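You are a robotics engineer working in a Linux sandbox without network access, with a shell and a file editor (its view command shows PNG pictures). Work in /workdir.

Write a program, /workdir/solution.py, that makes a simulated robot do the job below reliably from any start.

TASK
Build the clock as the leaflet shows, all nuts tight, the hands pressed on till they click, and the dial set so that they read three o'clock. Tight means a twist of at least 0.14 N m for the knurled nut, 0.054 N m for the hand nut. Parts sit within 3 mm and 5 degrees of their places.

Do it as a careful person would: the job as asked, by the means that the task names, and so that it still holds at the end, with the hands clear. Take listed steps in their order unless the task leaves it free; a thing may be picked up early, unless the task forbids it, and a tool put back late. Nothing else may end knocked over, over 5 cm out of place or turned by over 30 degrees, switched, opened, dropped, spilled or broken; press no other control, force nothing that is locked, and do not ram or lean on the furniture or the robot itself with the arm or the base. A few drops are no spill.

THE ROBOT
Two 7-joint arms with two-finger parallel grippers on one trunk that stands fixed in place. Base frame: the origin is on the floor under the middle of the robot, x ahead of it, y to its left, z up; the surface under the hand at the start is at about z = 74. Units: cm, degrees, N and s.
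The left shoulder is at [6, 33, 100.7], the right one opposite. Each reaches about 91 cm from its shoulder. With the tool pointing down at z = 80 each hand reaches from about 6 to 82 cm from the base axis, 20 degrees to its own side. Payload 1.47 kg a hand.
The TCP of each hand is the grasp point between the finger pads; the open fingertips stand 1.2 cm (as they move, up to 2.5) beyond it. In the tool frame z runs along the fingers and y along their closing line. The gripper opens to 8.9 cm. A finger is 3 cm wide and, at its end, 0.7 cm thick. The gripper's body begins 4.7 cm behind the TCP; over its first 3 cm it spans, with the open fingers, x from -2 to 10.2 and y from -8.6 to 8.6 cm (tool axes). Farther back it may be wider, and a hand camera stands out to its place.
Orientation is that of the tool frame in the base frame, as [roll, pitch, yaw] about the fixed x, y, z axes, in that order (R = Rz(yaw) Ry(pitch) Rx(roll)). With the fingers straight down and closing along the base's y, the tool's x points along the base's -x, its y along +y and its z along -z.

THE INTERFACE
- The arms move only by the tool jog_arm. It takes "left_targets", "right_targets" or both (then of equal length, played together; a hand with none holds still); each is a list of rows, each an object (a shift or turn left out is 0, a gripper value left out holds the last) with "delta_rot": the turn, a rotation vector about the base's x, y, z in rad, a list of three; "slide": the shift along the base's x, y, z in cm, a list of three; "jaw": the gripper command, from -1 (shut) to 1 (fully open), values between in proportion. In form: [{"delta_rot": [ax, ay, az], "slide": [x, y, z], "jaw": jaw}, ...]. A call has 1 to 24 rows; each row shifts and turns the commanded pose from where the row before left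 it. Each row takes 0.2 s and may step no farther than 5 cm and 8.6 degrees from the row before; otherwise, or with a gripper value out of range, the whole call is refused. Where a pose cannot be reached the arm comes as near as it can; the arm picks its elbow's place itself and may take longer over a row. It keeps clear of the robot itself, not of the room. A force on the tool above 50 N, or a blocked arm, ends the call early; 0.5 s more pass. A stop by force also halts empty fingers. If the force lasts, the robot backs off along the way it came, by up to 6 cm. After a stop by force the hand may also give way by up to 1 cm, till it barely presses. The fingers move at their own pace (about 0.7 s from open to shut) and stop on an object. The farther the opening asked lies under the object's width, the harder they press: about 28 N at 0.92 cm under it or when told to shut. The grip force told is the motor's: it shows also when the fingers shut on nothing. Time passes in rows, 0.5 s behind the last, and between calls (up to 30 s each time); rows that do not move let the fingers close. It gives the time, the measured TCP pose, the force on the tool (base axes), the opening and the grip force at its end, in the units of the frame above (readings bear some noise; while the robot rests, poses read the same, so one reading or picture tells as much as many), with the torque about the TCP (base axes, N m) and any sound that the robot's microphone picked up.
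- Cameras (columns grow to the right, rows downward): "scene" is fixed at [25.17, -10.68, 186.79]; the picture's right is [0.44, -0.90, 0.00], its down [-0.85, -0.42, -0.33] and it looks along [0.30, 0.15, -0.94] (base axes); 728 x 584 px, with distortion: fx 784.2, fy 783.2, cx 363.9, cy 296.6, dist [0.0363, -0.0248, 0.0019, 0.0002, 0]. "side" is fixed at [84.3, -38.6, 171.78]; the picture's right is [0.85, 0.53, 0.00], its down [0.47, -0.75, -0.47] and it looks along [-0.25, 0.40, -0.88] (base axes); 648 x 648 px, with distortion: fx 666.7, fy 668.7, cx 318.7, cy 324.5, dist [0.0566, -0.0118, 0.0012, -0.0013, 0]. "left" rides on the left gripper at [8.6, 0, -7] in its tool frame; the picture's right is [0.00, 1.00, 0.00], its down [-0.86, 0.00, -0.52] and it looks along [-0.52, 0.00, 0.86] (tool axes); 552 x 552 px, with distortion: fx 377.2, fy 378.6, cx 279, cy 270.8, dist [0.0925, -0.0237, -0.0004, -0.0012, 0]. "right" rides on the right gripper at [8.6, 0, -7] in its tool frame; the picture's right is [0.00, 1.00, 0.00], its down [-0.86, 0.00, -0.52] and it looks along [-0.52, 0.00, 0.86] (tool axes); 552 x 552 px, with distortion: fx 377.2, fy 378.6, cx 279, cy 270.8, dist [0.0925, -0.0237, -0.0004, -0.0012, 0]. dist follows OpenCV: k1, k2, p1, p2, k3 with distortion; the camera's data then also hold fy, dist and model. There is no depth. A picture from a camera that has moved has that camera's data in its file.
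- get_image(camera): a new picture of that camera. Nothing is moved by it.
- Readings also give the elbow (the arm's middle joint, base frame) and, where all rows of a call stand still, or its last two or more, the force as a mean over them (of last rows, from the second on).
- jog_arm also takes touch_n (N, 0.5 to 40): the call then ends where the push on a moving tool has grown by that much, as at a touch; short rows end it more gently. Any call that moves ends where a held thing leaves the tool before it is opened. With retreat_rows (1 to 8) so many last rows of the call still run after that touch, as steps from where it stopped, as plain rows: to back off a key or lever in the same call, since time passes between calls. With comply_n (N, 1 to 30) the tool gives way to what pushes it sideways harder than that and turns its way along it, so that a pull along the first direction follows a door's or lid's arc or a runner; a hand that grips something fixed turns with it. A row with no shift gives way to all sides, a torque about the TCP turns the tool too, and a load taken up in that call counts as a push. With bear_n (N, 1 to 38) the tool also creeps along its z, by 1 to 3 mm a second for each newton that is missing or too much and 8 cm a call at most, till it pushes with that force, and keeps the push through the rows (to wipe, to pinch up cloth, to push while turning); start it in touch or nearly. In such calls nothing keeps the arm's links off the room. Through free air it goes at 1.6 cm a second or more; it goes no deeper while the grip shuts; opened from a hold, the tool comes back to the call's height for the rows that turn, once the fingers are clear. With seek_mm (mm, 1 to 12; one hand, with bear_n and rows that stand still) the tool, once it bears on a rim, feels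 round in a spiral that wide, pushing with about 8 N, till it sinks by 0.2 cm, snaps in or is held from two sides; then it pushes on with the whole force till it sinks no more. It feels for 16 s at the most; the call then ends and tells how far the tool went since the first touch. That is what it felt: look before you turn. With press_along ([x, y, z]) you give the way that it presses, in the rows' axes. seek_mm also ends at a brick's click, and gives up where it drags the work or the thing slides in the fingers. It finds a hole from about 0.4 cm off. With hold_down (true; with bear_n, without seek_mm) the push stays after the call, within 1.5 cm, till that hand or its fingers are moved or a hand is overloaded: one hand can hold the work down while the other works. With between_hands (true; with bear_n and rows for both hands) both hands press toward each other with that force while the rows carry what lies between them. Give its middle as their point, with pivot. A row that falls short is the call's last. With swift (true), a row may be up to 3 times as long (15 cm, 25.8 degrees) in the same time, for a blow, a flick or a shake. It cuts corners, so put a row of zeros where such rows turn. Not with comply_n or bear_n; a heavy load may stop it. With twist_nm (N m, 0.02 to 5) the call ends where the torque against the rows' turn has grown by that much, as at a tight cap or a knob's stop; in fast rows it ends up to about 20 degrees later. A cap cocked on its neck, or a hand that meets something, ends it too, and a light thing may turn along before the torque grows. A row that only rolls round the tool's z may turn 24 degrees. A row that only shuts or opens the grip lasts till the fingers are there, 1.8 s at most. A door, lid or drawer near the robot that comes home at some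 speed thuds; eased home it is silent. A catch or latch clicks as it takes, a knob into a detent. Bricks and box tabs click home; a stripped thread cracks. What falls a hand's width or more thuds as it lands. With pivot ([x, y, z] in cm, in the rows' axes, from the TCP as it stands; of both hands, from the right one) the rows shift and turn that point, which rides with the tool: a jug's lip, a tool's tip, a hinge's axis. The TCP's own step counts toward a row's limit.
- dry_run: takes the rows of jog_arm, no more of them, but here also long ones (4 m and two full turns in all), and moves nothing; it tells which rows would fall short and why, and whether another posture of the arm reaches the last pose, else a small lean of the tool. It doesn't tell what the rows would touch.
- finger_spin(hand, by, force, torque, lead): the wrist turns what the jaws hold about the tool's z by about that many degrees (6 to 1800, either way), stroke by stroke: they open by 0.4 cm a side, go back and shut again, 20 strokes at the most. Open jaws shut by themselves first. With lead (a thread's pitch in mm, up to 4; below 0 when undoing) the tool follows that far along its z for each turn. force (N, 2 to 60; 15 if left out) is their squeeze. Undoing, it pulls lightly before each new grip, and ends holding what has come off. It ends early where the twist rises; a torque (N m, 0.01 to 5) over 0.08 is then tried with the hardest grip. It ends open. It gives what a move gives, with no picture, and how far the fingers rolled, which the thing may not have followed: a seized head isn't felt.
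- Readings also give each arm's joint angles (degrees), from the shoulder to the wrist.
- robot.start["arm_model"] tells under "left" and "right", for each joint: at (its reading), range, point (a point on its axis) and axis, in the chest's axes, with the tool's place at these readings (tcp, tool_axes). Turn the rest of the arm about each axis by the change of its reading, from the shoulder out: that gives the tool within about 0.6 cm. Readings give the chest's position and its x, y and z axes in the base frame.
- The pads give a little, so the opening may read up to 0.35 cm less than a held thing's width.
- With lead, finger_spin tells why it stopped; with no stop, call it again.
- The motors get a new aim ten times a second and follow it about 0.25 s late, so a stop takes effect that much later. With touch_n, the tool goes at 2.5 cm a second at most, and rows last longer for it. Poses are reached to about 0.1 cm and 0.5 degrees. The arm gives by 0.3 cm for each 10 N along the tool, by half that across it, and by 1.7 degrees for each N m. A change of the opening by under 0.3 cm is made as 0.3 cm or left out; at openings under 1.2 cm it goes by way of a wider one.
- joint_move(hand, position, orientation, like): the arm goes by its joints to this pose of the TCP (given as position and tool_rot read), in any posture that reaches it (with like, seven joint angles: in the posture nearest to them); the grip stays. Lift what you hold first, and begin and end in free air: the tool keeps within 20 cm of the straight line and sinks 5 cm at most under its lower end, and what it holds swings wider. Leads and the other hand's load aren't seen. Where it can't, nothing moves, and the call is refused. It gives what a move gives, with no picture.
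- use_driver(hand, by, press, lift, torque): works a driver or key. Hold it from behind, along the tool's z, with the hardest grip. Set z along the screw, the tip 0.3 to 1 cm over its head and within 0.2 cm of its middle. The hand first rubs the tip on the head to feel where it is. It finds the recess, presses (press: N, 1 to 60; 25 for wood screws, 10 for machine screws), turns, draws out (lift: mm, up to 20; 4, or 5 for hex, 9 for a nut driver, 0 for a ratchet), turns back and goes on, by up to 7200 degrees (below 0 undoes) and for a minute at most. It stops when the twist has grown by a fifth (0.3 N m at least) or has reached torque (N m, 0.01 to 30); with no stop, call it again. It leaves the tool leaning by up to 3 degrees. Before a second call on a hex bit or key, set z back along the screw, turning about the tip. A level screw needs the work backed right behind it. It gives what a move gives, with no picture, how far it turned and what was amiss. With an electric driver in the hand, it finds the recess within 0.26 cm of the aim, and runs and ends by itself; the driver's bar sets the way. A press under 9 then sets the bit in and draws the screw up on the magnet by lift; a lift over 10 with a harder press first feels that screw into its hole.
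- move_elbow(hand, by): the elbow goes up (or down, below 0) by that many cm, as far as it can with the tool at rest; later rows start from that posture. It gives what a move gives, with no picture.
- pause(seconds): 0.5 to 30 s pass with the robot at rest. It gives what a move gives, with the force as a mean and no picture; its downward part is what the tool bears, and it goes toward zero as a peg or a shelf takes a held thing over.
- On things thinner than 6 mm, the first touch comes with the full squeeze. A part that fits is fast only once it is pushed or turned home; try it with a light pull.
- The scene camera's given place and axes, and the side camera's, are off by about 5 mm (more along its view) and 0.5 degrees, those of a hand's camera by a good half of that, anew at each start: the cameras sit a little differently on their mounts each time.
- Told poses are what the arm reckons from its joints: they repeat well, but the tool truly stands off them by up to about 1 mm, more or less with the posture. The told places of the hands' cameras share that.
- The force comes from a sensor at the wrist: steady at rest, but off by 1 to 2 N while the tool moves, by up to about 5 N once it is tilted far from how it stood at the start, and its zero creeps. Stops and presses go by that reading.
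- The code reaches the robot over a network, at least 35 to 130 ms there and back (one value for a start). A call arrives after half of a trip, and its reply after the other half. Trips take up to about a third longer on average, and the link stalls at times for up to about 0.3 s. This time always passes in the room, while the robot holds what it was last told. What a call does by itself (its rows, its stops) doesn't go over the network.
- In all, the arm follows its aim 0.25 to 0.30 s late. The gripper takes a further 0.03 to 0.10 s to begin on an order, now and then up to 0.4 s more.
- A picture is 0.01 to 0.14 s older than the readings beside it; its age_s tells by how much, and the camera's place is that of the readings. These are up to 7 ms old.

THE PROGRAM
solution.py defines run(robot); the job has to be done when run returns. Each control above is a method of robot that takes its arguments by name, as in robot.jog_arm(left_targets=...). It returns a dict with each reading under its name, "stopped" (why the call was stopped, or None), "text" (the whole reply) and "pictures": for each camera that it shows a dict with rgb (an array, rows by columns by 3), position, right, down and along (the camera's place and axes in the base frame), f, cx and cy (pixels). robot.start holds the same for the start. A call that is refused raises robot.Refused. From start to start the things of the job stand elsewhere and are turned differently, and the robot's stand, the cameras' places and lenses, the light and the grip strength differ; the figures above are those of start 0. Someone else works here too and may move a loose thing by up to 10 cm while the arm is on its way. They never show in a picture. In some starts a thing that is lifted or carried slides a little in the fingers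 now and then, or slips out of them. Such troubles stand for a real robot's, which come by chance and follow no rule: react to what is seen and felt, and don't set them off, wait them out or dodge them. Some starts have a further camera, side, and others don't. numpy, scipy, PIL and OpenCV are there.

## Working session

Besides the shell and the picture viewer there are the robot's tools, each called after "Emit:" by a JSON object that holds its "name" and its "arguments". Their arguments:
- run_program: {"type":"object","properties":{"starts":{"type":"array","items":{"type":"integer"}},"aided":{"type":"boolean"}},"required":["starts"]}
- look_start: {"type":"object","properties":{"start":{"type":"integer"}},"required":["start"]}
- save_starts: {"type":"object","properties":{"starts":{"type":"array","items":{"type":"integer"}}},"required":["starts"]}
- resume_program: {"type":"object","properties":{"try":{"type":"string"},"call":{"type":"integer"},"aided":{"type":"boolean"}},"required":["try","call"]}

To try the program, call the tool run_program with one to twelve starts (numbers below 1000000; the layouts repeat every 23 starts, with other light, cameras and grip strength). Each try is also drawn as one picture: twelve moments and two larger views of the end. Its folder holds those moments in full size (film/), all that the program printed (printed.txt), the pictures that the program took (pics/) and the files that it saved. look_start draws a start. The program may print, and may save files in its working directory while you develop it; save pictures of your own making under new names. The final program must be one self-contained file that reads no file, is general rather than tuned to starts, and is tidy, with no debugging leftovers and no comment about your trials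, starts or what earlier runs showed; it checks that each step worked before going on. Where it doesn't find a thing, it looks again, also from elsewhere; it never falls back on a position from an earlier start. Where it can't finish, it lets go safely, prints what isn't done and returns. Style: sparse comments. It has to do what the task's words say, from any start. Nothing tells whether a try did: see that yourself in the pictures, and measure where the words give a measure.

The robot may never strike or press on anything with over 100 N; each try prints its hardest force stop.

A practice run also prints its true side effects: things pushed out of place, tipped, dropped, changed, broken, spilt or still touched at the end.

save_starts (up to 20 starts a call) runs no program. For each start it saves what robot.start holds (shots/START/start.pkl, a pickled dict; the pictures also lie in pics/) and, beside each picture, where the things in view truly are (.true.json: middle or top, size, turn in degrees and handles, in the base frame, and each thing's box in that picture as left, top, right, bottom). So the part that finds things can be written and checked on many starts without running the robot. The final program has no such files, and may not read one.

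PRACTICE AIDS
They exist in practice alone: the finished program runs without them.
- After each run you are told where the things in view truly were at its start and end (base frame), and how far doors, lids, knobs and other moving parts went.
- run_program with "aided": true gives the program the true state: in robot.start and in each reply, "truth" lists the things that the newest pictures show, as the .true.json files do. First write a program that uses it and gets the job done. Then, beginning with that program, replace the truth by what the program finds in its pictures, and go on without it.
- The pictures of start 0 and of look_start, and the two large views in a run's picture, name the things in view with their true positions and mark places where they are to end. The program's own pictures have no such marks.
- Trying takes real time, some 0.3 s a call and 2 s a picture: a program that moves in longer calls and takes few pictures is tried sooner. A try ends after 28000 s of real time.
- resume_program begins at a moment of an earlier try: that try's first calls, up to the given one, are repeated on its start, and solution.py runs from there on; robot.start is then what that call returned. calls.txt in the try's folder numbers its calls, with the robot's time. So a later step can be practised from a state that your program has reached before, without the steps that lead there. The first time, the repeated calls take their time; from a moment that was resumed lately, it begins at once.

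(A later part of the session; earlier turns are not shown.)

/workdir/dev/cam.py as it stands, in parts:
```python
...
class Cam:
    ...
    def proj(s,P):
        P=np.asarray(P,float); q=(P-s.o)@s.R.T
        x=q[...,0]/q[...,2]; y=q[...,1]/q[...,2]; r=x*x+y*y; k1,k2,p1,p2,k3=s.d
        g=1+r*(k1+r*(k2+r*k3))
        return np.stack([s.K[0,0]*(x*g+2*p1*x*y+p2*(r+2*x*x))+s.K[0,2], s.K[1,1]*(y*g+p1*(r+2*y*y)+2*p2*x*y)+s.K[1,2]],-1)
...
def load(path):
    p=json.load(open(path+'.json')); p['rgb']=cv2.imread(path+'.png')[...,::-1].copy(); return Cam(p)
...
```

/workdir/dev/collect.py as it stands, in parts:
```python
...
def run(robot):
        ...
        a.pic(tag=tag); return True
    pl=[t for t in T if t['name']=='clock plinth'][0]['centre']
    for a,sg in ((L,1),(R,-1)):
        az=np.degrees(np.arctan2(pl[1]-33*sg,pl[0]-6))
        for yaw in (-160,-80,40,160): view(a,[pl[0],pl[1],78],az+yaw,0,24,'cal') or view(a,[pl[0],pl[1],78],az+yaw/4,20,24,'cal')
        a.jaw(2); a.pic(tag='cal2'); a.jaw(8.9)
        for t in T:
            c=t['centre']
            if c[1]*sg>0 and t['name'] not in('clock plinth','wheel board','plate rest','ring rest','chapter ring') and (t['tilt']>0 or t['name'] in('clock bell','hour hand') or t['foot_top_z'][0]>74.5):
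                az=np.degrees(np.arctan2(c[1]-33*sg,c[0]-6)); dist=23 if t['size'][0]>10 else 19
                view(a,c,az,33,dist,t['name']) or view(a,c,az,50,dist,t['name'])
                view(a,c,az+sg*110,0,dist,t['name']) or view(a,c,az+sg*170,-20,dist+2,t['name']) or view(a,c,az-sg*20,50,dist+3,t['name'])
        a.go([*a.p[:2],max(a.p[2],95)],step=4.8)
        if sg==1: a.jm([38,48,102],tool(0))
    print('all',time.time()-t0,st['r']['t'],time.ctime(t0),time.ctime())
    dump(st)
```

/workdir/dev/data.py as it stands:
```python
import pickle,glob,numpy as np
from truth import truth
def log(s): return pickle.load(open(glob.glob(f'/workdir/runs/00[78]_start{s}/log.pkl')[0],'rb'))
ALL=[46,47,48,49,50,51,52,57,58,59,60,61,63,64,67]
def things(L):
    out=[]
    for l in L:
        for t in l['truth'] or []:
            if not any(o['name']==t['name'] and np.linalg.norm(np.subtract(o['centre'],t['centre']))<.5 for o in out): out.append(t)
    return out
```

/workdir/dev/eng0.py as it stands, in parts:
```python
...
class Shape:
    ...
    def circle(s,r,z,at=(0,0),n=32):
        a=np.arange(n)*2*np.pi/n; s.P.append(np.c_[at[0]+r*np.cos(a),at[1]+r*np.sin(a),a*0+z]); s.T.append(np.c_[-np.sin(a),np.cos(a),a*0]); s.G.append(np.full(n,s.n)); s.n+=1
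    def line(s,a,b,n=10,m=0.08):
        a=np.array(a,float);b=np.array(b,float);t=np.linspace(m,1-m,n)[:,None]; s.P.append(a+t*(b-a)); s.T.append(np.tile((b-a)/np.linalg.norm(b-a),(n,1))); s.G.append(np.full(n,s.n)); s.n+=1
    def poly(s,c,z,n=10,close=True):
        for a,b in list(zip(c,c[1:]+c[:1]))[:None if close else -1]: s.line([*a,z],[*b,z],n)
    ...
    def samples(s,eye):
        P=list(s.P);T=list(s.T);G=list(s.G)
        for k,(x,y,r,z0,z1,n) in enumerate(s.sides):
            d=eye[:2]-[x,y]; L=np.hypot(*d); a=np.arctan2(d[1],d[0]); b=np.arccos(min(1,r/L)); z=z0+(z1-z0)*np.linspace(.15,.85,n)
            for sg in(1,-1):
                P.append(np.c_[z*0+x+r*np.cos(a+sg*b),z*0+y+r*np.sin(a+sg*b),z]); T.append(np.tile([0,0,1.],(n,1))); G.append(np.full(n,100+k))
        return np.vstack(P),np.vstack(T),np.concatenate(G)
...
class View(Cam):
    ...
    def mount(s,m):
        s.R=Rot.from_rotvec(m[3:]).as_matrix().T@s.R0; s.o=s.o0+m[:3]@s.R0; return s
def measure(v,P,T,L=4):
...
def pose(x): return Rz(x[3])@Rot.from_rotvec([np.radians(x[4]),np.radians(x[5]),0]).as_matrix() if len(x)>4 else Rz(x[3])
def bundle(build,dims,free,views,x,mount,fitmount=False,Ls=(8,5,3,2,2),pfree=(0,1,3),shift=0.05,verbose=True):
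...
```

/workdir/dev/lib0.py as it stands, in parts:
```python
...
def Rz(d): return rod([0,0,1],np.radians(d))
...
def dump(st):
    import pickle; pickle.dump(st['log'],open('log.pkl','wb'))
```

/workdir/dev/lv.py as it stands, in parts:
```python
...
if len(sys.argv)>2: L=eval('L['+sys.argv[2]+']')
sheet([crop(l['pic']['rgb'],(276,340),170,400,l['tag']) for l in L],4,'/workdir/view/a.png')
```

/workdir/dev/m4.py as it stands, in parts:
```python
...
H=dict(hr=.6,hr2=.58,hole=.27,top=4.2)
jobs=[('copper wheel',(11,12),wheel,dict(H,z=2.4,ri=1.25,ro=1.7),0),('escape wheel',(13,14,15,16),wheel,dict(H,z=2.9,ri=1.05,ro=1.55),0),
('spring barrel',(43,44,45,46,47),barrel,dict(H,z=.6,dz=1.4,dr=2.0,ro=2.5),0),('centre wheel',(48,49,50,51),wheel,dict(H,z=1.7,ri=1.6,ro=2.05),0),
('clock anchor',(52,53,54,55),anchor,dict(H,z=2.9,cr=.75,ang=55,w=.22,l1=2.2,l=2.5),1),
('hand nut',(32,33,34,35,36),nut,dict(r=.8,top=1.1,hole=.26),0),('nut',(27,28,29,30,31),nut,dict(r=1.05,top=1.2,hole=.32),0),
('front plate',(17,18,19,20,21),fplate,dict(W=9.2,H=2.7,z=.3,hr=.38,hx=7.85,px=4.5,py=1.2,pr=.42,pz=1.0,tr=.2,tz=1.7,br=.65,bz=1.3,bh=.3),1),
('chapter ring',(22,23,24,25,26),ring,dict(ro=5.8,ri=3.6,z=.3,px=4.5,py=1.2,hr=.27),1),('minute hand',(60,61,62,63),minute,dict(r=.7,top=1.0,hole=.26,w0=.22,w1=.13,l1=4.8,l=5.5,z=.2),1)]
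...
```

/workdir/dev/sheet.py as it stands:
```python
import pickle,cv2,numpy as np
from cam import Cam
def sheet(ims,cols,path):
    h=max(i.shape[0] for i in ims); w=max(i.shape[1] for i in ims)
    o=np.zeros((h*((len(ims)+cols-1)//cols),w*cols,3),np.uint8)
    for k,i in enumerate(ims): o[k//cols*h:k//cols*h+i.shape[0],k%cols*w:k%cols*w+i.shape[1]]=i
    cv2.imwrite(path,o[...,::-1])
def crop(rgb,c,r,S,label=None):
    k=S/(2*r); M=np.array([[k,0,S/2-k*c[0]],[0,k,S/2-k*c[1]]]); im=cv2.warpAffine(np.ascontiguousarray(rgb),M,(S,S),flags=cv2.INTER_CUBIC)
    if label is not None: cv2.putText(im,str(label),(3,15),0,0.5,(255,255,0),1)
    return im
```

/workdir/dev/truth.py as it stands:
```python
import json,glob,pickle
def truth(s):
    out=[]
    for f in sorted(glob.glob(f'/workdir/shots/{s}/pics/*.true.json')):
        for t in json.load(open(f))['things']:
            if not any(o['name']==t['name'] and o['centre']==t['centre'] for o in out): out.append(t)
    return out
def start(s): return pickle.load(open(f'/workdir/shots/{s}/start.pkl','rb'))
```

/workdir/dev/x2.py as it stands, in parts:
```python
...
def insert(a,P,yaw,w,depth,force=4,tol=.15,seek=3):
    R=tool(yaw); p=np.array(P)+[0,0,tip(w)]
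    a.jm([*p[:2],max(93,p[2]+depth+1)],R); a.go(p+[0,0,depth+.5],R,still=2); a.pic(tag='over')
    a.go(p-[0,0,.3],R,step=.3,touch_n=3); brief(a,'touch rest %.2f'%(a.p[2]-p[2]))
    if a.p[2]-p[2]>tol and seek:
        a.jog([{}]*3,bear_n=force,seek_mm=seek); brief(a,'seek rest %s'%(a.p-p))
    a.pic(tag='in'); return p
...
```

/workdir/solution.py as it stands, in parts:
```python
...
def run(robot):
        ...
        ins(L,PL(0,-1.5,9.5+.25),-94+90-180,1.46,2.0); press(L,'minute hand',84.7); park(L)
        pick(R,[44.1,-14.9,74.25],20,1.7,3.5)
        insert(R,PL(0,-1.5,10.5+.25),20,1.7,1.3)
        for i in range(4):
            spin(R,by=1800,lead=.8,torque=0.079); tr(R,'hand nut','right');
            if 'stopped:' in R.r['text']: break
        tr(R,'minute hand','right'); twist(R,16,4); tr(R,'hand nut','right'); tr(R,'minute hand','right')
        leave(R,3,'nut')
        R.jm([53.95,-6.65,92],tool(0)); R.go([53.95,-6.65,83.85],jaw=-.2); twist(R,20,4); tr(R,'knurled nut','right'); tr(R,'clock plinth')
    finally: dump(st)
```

```bash
cd /workdir/dev; cat > /tmp/a.py <<'E'
import sys; sys.path.insert(0,'/workdir/dev')
from eng0 import *
from data import *
def plate(d):
    S=Shape(); S.poly([(-d['hx'],-d['hy']),(d['hx'],-d['hy']),(d['hx'],d['hy']),(-d['hx'],d['hy'])],d['z'],25); return S
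C={**pickle.load(open('cal0.pkl','rb')),**pickle.load(open('cal1.pkl','rb'))}
A=[];B=[]
for s in ALL[:8]:
    L=log(s)
    for h in('left','right'):
        ls=[l for l in L if l['cam']==h and l['tag']=='cal']; x,m,d=C[s,h]
        V=[View(l['pic']) for l in ls]; dif=[]
        for l,v in zip(ls,V):
            R=Rot.from_euler('xyz',l['r'][h+'_tool_rot'],degrees=True).as_matrix(); dif.append(R@CP+l['r'][h+'_position']-v.o)
        d,x,m,sh=bundle(plate,d,[],V,x,m,False,Ls=(3,2),verbose=False,shift=.5)
        dif=np.array(dif); A.append(dif-dif.mean(0)); B.append(sh-sh.mean(0))
A=np.vstack(A);B=np.vstack(B); print(A.std(0),B.std(0),(A*B).sum(0)/(A*A).sum(0))
E
python /tmp/a.py
```

```text
[0.038 0.034 0.031] [0.019 0.02  0.038] [ 0.231 -0.066  0.422]
```

```bash
cd /workdir/dev; cat > c2.py <<'E'
from eng0 import *
from data import *
from scipy.sparse import lil_matrix
import eng0
C={**pickle.load(open('cal0.pkl','rb')),**pickle.load(open('cal1.pkl','rb'))}
CT=np.array([[0,1,0],[-np.cos(np.radians(31.13)),0,-np.sin(np.radians(31.13))],[-np.sin(np.radians(31.13)),0,np.cos(np.radians(31.13))]]); CP=np.array([8.63,0,-7.01])
def plate(d):
    S=Shape(); S.poly([(-d[0],-d[1]),(d[0],-d[1]),(d[0],d[1]),(-d[0],d[1])],d[2],15); return S
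def fing(g):
    S=Shape(); w=4.445
    for s in(1,-1):
        S.line([g[0],s*(w+g[1]),g[4]-.35],[g[0],s*(w+g[1]),g[4]-1.3],12)
        S.line([1.1,s*w,g[2]],[-1.1,s*w,g[2]],14)
        S.line([g[3],s*w,g[2]-.4],[g[3],s*w,g[2]-3.2],20)
        S.line([g[0]-.15,s*(w+.3),g[4]],[g[0]-.15,s*(w+.6),g[4]],4)
    return S
def meas(v,P,T,L):
    u=v.proj(P); t=v.proj(P+0.02*T)-u; t/=np.linalg.norm(t,axis=1)[:,None]; n=np.c_[-t[:,1],t[:,0]]
    k=np.arange(-L-1,L+1.01,0.5); q=(u[:,None]+k[None,:,None]*n[:,None]).astype(np.float32)
    pr=cv2.remap(v.img,q[...,0],q[...,1],cv2.INTER_CUBIC); g=np.linalg.norm(pr[:,2:]-pr[:,:-2],axis=2); k=k[1:-1]
    j=g[:,1:-1].argmax(1)+1; i=np.arange(len(u)); a,b,c=g[i,j-1],g[i,j],g[i,j+1]; off=k[j]+0.25*np.clip((a-c)/np.minimum(a-2*b+c,-1e-6),-2,2)
    return u+off[:,None]*n,n,(b>10)*1.
D=[]
for s in ALL:
    L=log(s); t=[t for t in things(L) if t['name']=='clock plinth'][0]
    for h in('left','right'):
        x,m,d=C[s,h]; V=[View(l['pic']) for l in L if l['cam']==h and l['tag'] in('cal','survey')]
        mean=np.mean([v.rgb for v in V],0); V=[v for v in V if (np.abs(v.proj([*t['centre'][:2],76])-276)<300).all()]
        S=plate(list(d.values())); P,T,G=S.samples(np.zeros(3)); M=[]
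        for v in V: M.append(measure(v.mount(m),P@pose(x).T+x[:3],T@pose(x).T,3)); v.img=v.rgb=None
        p=dict([l for l in L if l['cam']==h][0]['pic']); p.update(position=CP,right=CT[0],down=CT[1],along=CT[2],rgb=mean)
        D.append(dict(s=s,h=h,V=V,M=M,f=View(p),x=np.r_[x[:2],0,x[3]],m=m*[1,1,1,30,30,30],t=t))
g=np.array([1.5,.7,1.1,-1.4,1.2]); dm=np.array([9.97,6.07,2.43]); sc=np.array([1,1,1,1/30,1/30,1/30])
def res(p,raw=False):
    Pp=plate(p[:3]).samples(np.zeros(3))[0]; Pf=fing(p[3:8]).samples(np.zeros(3))[0]; o=[]
    for d,q in zip(D,p[8:].reshape(-1,10)):
        m=q[:6]*sc; W=Pp@Rz(q[9]).T+q[6:9]+[0,0,74]
        e=[((v.mount(m).proj(W)-tg)*n).sum(1)*w*.5 for v,(tg,n,w) in zip(d['V'],d['M'])]
        tg,n,w=d['F']; e.append(((d['f'].mount(m).proj(Pf)-tg)*n).sum(1)*w)
        o.append(e if raw else np.r_[np.concatenate(e),q[8]/.05*.3])
    return o if raw else np.concatenate(o)
p=np.r_[dm,g,np.concatenate([np.r_[d['m'],d['x']] for d in D])]
for Lw in(16,8,4,2):
    Pf,Tf,_=fing(p[3:8]).samples(np.zeros(3))
    for d,q in zip(D,p[8:].reshape(-1,10)): d['F']=meas(d['f'].mount(q[:6]*sc),Pf,Tf,Lw)
    n=[sum(map(len,e))+1 for e in res(p,True)]; J=lil_matrix((sum(n),len(p)),dtype=int); a=0
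    for i,k in enumerate(n): J[a:a+k,:8]=1; J[a:a+k,8+10*i:18+10*i]=1; a+=k
    for it in range(4):
        r=res(p); w=1/np.sqrt(1+(r/max(.3,Lw/6))**2); A=np.zeros((len(r),len(p)))
        for j in range(8): dp=np.zeros(len(p)); dp[j]=1e-4; A[:,j]=(res(p+dp)-r)/1e-4
        for j in range(10):
            dp=np.zeros(len(p)); dp[8+j::10]=1e-4; c=(res(p+dp)-r)/1e-4; a=0
            for i,k in enumerate(n): A[a:a+k,8+10*i+j]=c[a:a+k]; a+=k
        A*=w[:,None]; p-=np.linalg.solve(A.T@A+1e-2*np.eye(len(p)),A.T@(r*w))
    print(p[:8])
Q=p[8:].reshape(-1,10); print('mean',Q[:,:6].mean(0),'std',Q[:,:6].std(0),'z',Q[:,8].std())
E=res(p,True); print('finger rms',np.array([np.sqrt(np.mean(e[-1]**2)) for e in E]).round(2)); print(np.mean([e[-1] for e in E],0).round(1))
dif=[]
for d,q in zip(D,Q):
    tg,n,w=d['F']; Pf=fing(p[3:8]).samples(np.zeros(3))[0]
    r=least_squares(lambda m:np.r_[((d['f'].mount(m*sc).proj(Pf)-tg)*n).sum(1)*w/.5,m[3:]/.1],np.zeros(6),loss='soft_l1'); dif.append(r.x-q[:6])
dif=np.array(dif); print('finger only - joint',dif[:,:3].std(0),np.degrees(dif[:,3:]/30).std(0),np.degrees(dif[:,3:]/30).mean(0))
print('vs truth',np.array([q[6:8]-d['t']['centre'][:2] for d,q in zip(D,Q)]).std(0))
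pickle.dump({(d['s'],d['h']):(q[:6]*sc,q[6:]) for d,q in zip(D,Q)},open('cal.pkl','wb'))
E
time python c2.py
```

```text
[ 9.965  6.07   2.444  1.581  0.712  1.046 -1.443  1.128]
[ 9.965  6.07   2.446  1.578  0.713  1.047 -1.444  1.13 ]
[ 9.965  6.069  2.448  1.584  0.707  1.049 -1.447  1.124]
[ 9.965  6.069  2.45   1.585  0.704  1.051 -1.451  1.12 ]
mean [-0.037  0.06  -0.104 -0.009  0.023 -0.022] std [0.171 0.167 0.421 0.065 0.085 0.087] z 0.0642885248985557
finger rms [0.11 0.1  0.13 0.13 0.12 0.12 0.11 0.16 0.12 0.1  0.12 0.09 0.13 0.08 0.11 0.21 0.13 0.12 0.13 0.22 0.13 0.12 0.1  0.08 0.16 0.12 0.08 0.14 0.15 0.14]
[-0.   0.   0.   0.   0.  -0.   0.   0.   0.   0.   0.  -0.  -0.  -0.  -0.  -0.   0.   0.  -0.   0.   0.1  0.   0.   0.1  0.1  0.1  0.   0.  -0.  -0.  -0.   0.   0.
 -0.  -0.  -0.   0.  -0.  -0.  -0.  -0.  -0.  -0.  -0.1 -0.1 -0.  -0.1 -0.   0.  -0.   0.   0.   0.   0.   0.   0.   0.   0.  -0.   0.  -0.   0.   0.1  0.1  0.1  0.1
  0.   0.   0.   0.   0.   0.  -0.  -0.  -0.  -0.  -0.  -0.1 -0.  -0.  -0.  -0.  -0.  -0.  -0.  -0.  -0.  -0.  -0.  -0.  -0.  -0.  -0.  -0.   0.   0.   0.1 -0.  -0.1
 -0. ]
finger only - joint [0.024 0.025 0.01 ] [0.14  0.101 0.035] [ 0.017 -0.026 -0.002]
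vs truth [0.076 0.1  ]
real	0m6.201s
user	0m7.675s
sys	0m0.569s
```

```bash
cd /workdir
cd dev; cat > c3.py <<'E'
from eng0 import *
from data import *
from sheet import sheet
C=pickle.load(open('cal.pkl','rb'))
rng=np.random.default_rng(0)
def ann(r0,r1,z,n=40): a=rng.uniform(0,6.3,n); r=rng.uniform(r0,r1,n); return np.c_[r*np.cos(a),r*np.sin(a),r*0+z]
def rect(x0,x1,y0,y1,z,n=40): return np.c_[rng.uniform(x0,x1,n),rng.uniform(y0,y1,n),np.full(n,z)]
M={'clock plinth':[('brass',rect(-6,9,2,5,2.45)),('mahog',rect(-9,9,-7.1,-6.5,2.1))],'front plate':[('brass',rect(-8,8,-2,2,.4))],'knurled nut':[('brass',ann(.6,.8,1.2))],
'spring barrel':[('brass',ann(1.5,1.9,1.4))],'copper wheel':[('copper',ann(1.65,1.75,2.4))],'hand nut':[('steel',ann(.53,.6,1.1))],'clock bell':[('bell',ann(.7,1.6,1.5))],'chapter ring':[('white',ann(3.8,5.6,.3))],'wheel board':[('wood',rect(-10,10,-7,7,1))],'escape wheel':[('steel',ann(1.3,1.4,2.95))],'hour hand':[('blue',ann(.48,.52,1)-[1.53,0,0])]}
S={}; tab=[]
for s in ALL:
    L=log(s); T=things(L)
    for h in('left','right'):
        ls=[l for l in L if l['cam']==h]; tb=[]
        for l in ls:
            f=np.log(l['pic']['rgb'][:330:6,::6].reshape(-1,3)+8.); a=f[:,0]-f[:,1]; b=f[:,2]-f[:,1]; k=(a<-.06)&(b<0)
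            tb.append([np.median(a[k]),np.median(b[k]),np.median(f[k,1])])
        tb=np.array(tb); print(s,h[0],tb[:6].mean(0).round(2),tb.std(0).round(2)); t0=np.median(tb[:6],0)
        for l,tt in zip(ls,tb):
            v=View(l['pic']).mount(C[s,h][0]); f=np.log(v.img+8)
            def add(k,u):
                u=u.round().astype(int); u=u[(u.min(1)>0)&(u[:,0]<551)&(u[:,1]<320)]; q=f[u[:,1],u[:,0]]
                S.setdefault(k,[]).append(np.c_[q[:,0]-q[:,1]-t0[0],q[:,2]-q[:,1]-t0[1],q[:,1]-tt[2]])
            for t in T:
                if t['tilt']==0:
                    for k,P in M.get(t['name'],[]): add(k,v.proj(P@Rz(t['yaw']).T+[*t['centre'][:2],t['foot_top_z'][0]]))
            P=rect(25,76,-60,60,74,600); P=P[np.all([np.linalg.norm(P[:,:2]-t['centre'][:2],axis=1)>t['size'][0]*.7+4 for t in T],0)]
            if l['tag']=='survey': add('table',v.proj(P))
S={k:np.vstack(v) for k,v in S.items()}; pickle.dump(S,open('col.pkl','wb'))
col=dict(table=(0,200,0),brass=(255,200,0),mahog=(150,0,150),copper=(255,60,0),steel=(0,220,220),bell=(150,150,150),white=(255,255,255),wood=(255,150,150),blue=(60,60,255))
ims=[]
for j,(lo,hi) in((1,(-1.4,1.4)),(2,(-2,1.5))):
    im=np.zeros((700,800,3),np.uint8)
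    for x in np.arange(-.6,1.5,.2): u=int((x+.6)*400); im[:,u:u+1]=50; cv2.putText(im,'%.1f'%x,(u,695),0,.4,(255,255,255))
    for y in np.arange(lo,hi,.2): u=int((hi-y)/(hi-lo)*699); im[u]=50; cv2.putText(im,'%.1f'%y,(0,u),0,.4,(255,255,255))
    for i in range(2500):
        for k,v in S.items():
            q=v[rng.integers(len(v))]; cv2.circle(im,(int((q[0]+.6)*400),int((hi-q[j])/(hi-lo)*699)),1,col[k],-1)
    ims.append(im)
sheet(ims,2,'/workdir/view/a.png')
E
python c3.py | paste - - | cut -c1-120
```

```text
46 l [-0.18 -0.29  4.63] [0.02 0.02 0.11]	46 r [-0.18 -0.29  4.71] [0.01 0.01 0.06]
47 l [-0.15 -0.3   4.67] [0.01 0.01 0.08]	47 r [-0.13 -0.28  4.78] [0.   0.01 0.1 ]
48 l [-0.19 -0.28  4.75] [0.01 0.02 0.09]	48 r [-0.2  -0.25  4.76] [0.01 0.01 0.1 ]
49 l [-0.21 -0.27  4.66] [0.01 0.02 0.09]	/workdir/dev/c3.py:22: RuntimeWarning: invalid value encountered in cast
  u=u.round().astype(int); u=u[(u.min(1)>0)&(u[:,0]<551)&(u[:,1]<320)]; q=f[u[:,1],u[:,0]]
Traceback (most recent call last):
  File "/workdir/dev/c3.py", line 25, in <module>
    if t['tilt']==0:
       ~^^^^^^^^
KeyError: 'tilt'
```

View /workdir/view/a.png

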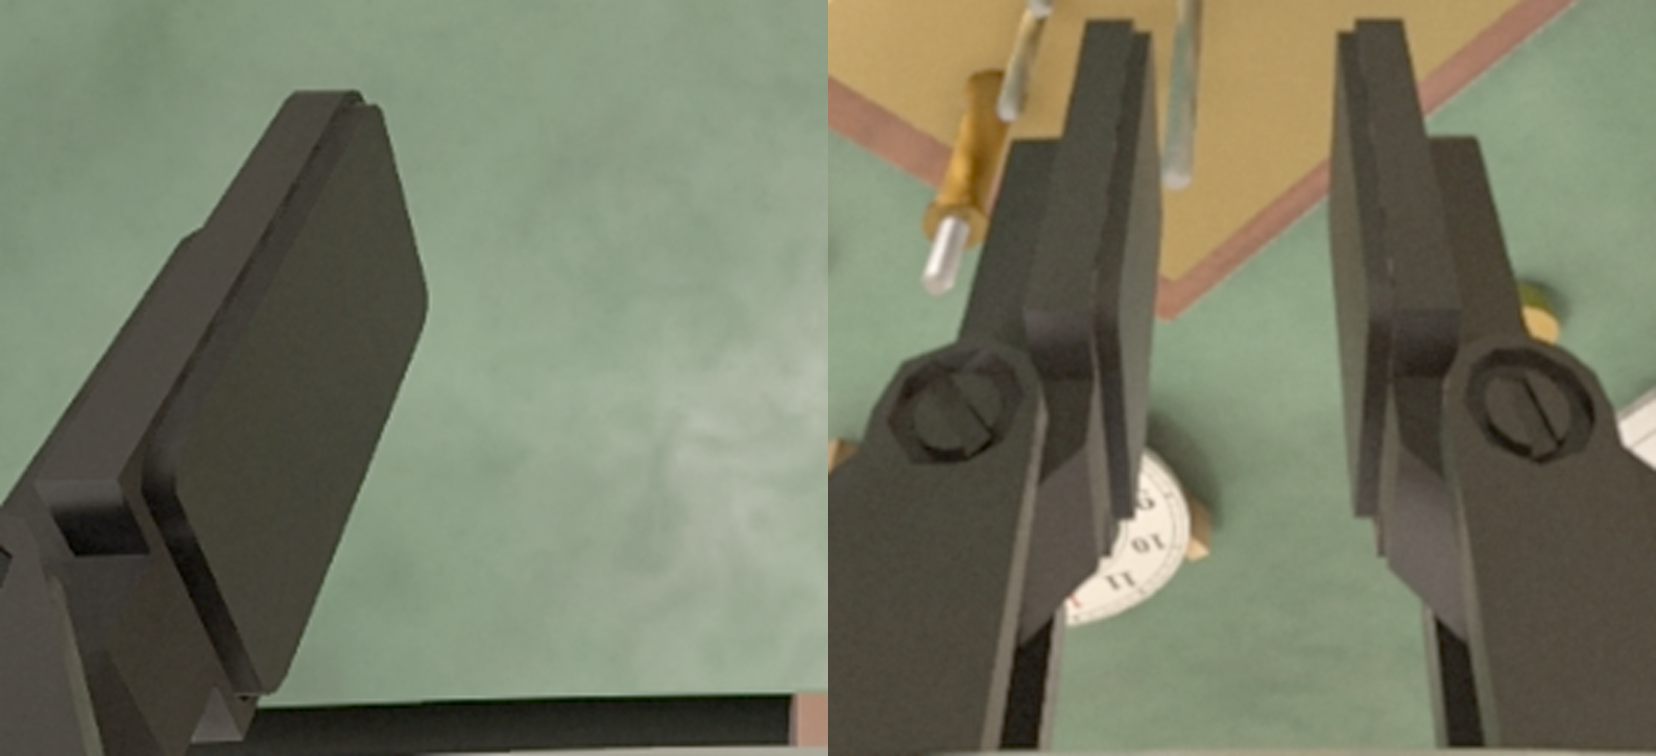

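```bash
cd /workdir/dev; sed -i "s/if t\['tilt'\]==0/if t.get('tilt')==0/; s/>t\['size'\]\[0\]\*.7+4 for t in T/>t['size'][0]*.7+4 for t in T if 'size' in t/" c3.py; sed -i "s/for t in l\['truth'\] or \[\]:/for t in [t for t in l['truth'] or [] if 'centre' in t]:/" data.py; python c3.py 2>/dev/null | paste - - | cut -c1-120 | awk '{print $1,$3,$4,$5,$11,$12,$13}' | paste - - -
```

```text
46 [-0.18 -0.29 4.63] [-0.18 -0.29 4.71]	47 [-0.15 -0.3 4.67] [-0.13 -0.28 4.78]	48 [-0.19 -0.28 4.75] [-0.2 -0.25 4.76]
49 [-0.21 -0.27 4.66] [-0.19 -0.25 4.79]	50 [-0.18 -0.29 4.66] [-0.18 -0.3 4.73]	51 [-0.15 -0.27 4.81] [-0.18 -0.26 4.55]
52 [-0.2 -0.28 4.67] r [-0.21 -0.31	57 [-0.17 -0.32 4.58] [-0.18 -0.3 4.72]	58 [-0.16 -0.31 4.68] [-0.2 -0.3 4.64]
59 [-0.17 -0.26 4.73] [-0.17 -0.25 4.93]	60 [-0.21 -0.24 4.68] [-0.19 -0.25 4.83]	61 [-0.18 -0.26 4.7 r [-0.18 -0.25
63 [-0.18 -0.26 4.52] r [-0.24 -0.22	64 [-0.17 -0.29 4.76] [-0.16 -0.29 4.8	67 [-0.17 -0.31 4.63] [-0.16 -0.27 4.7
```

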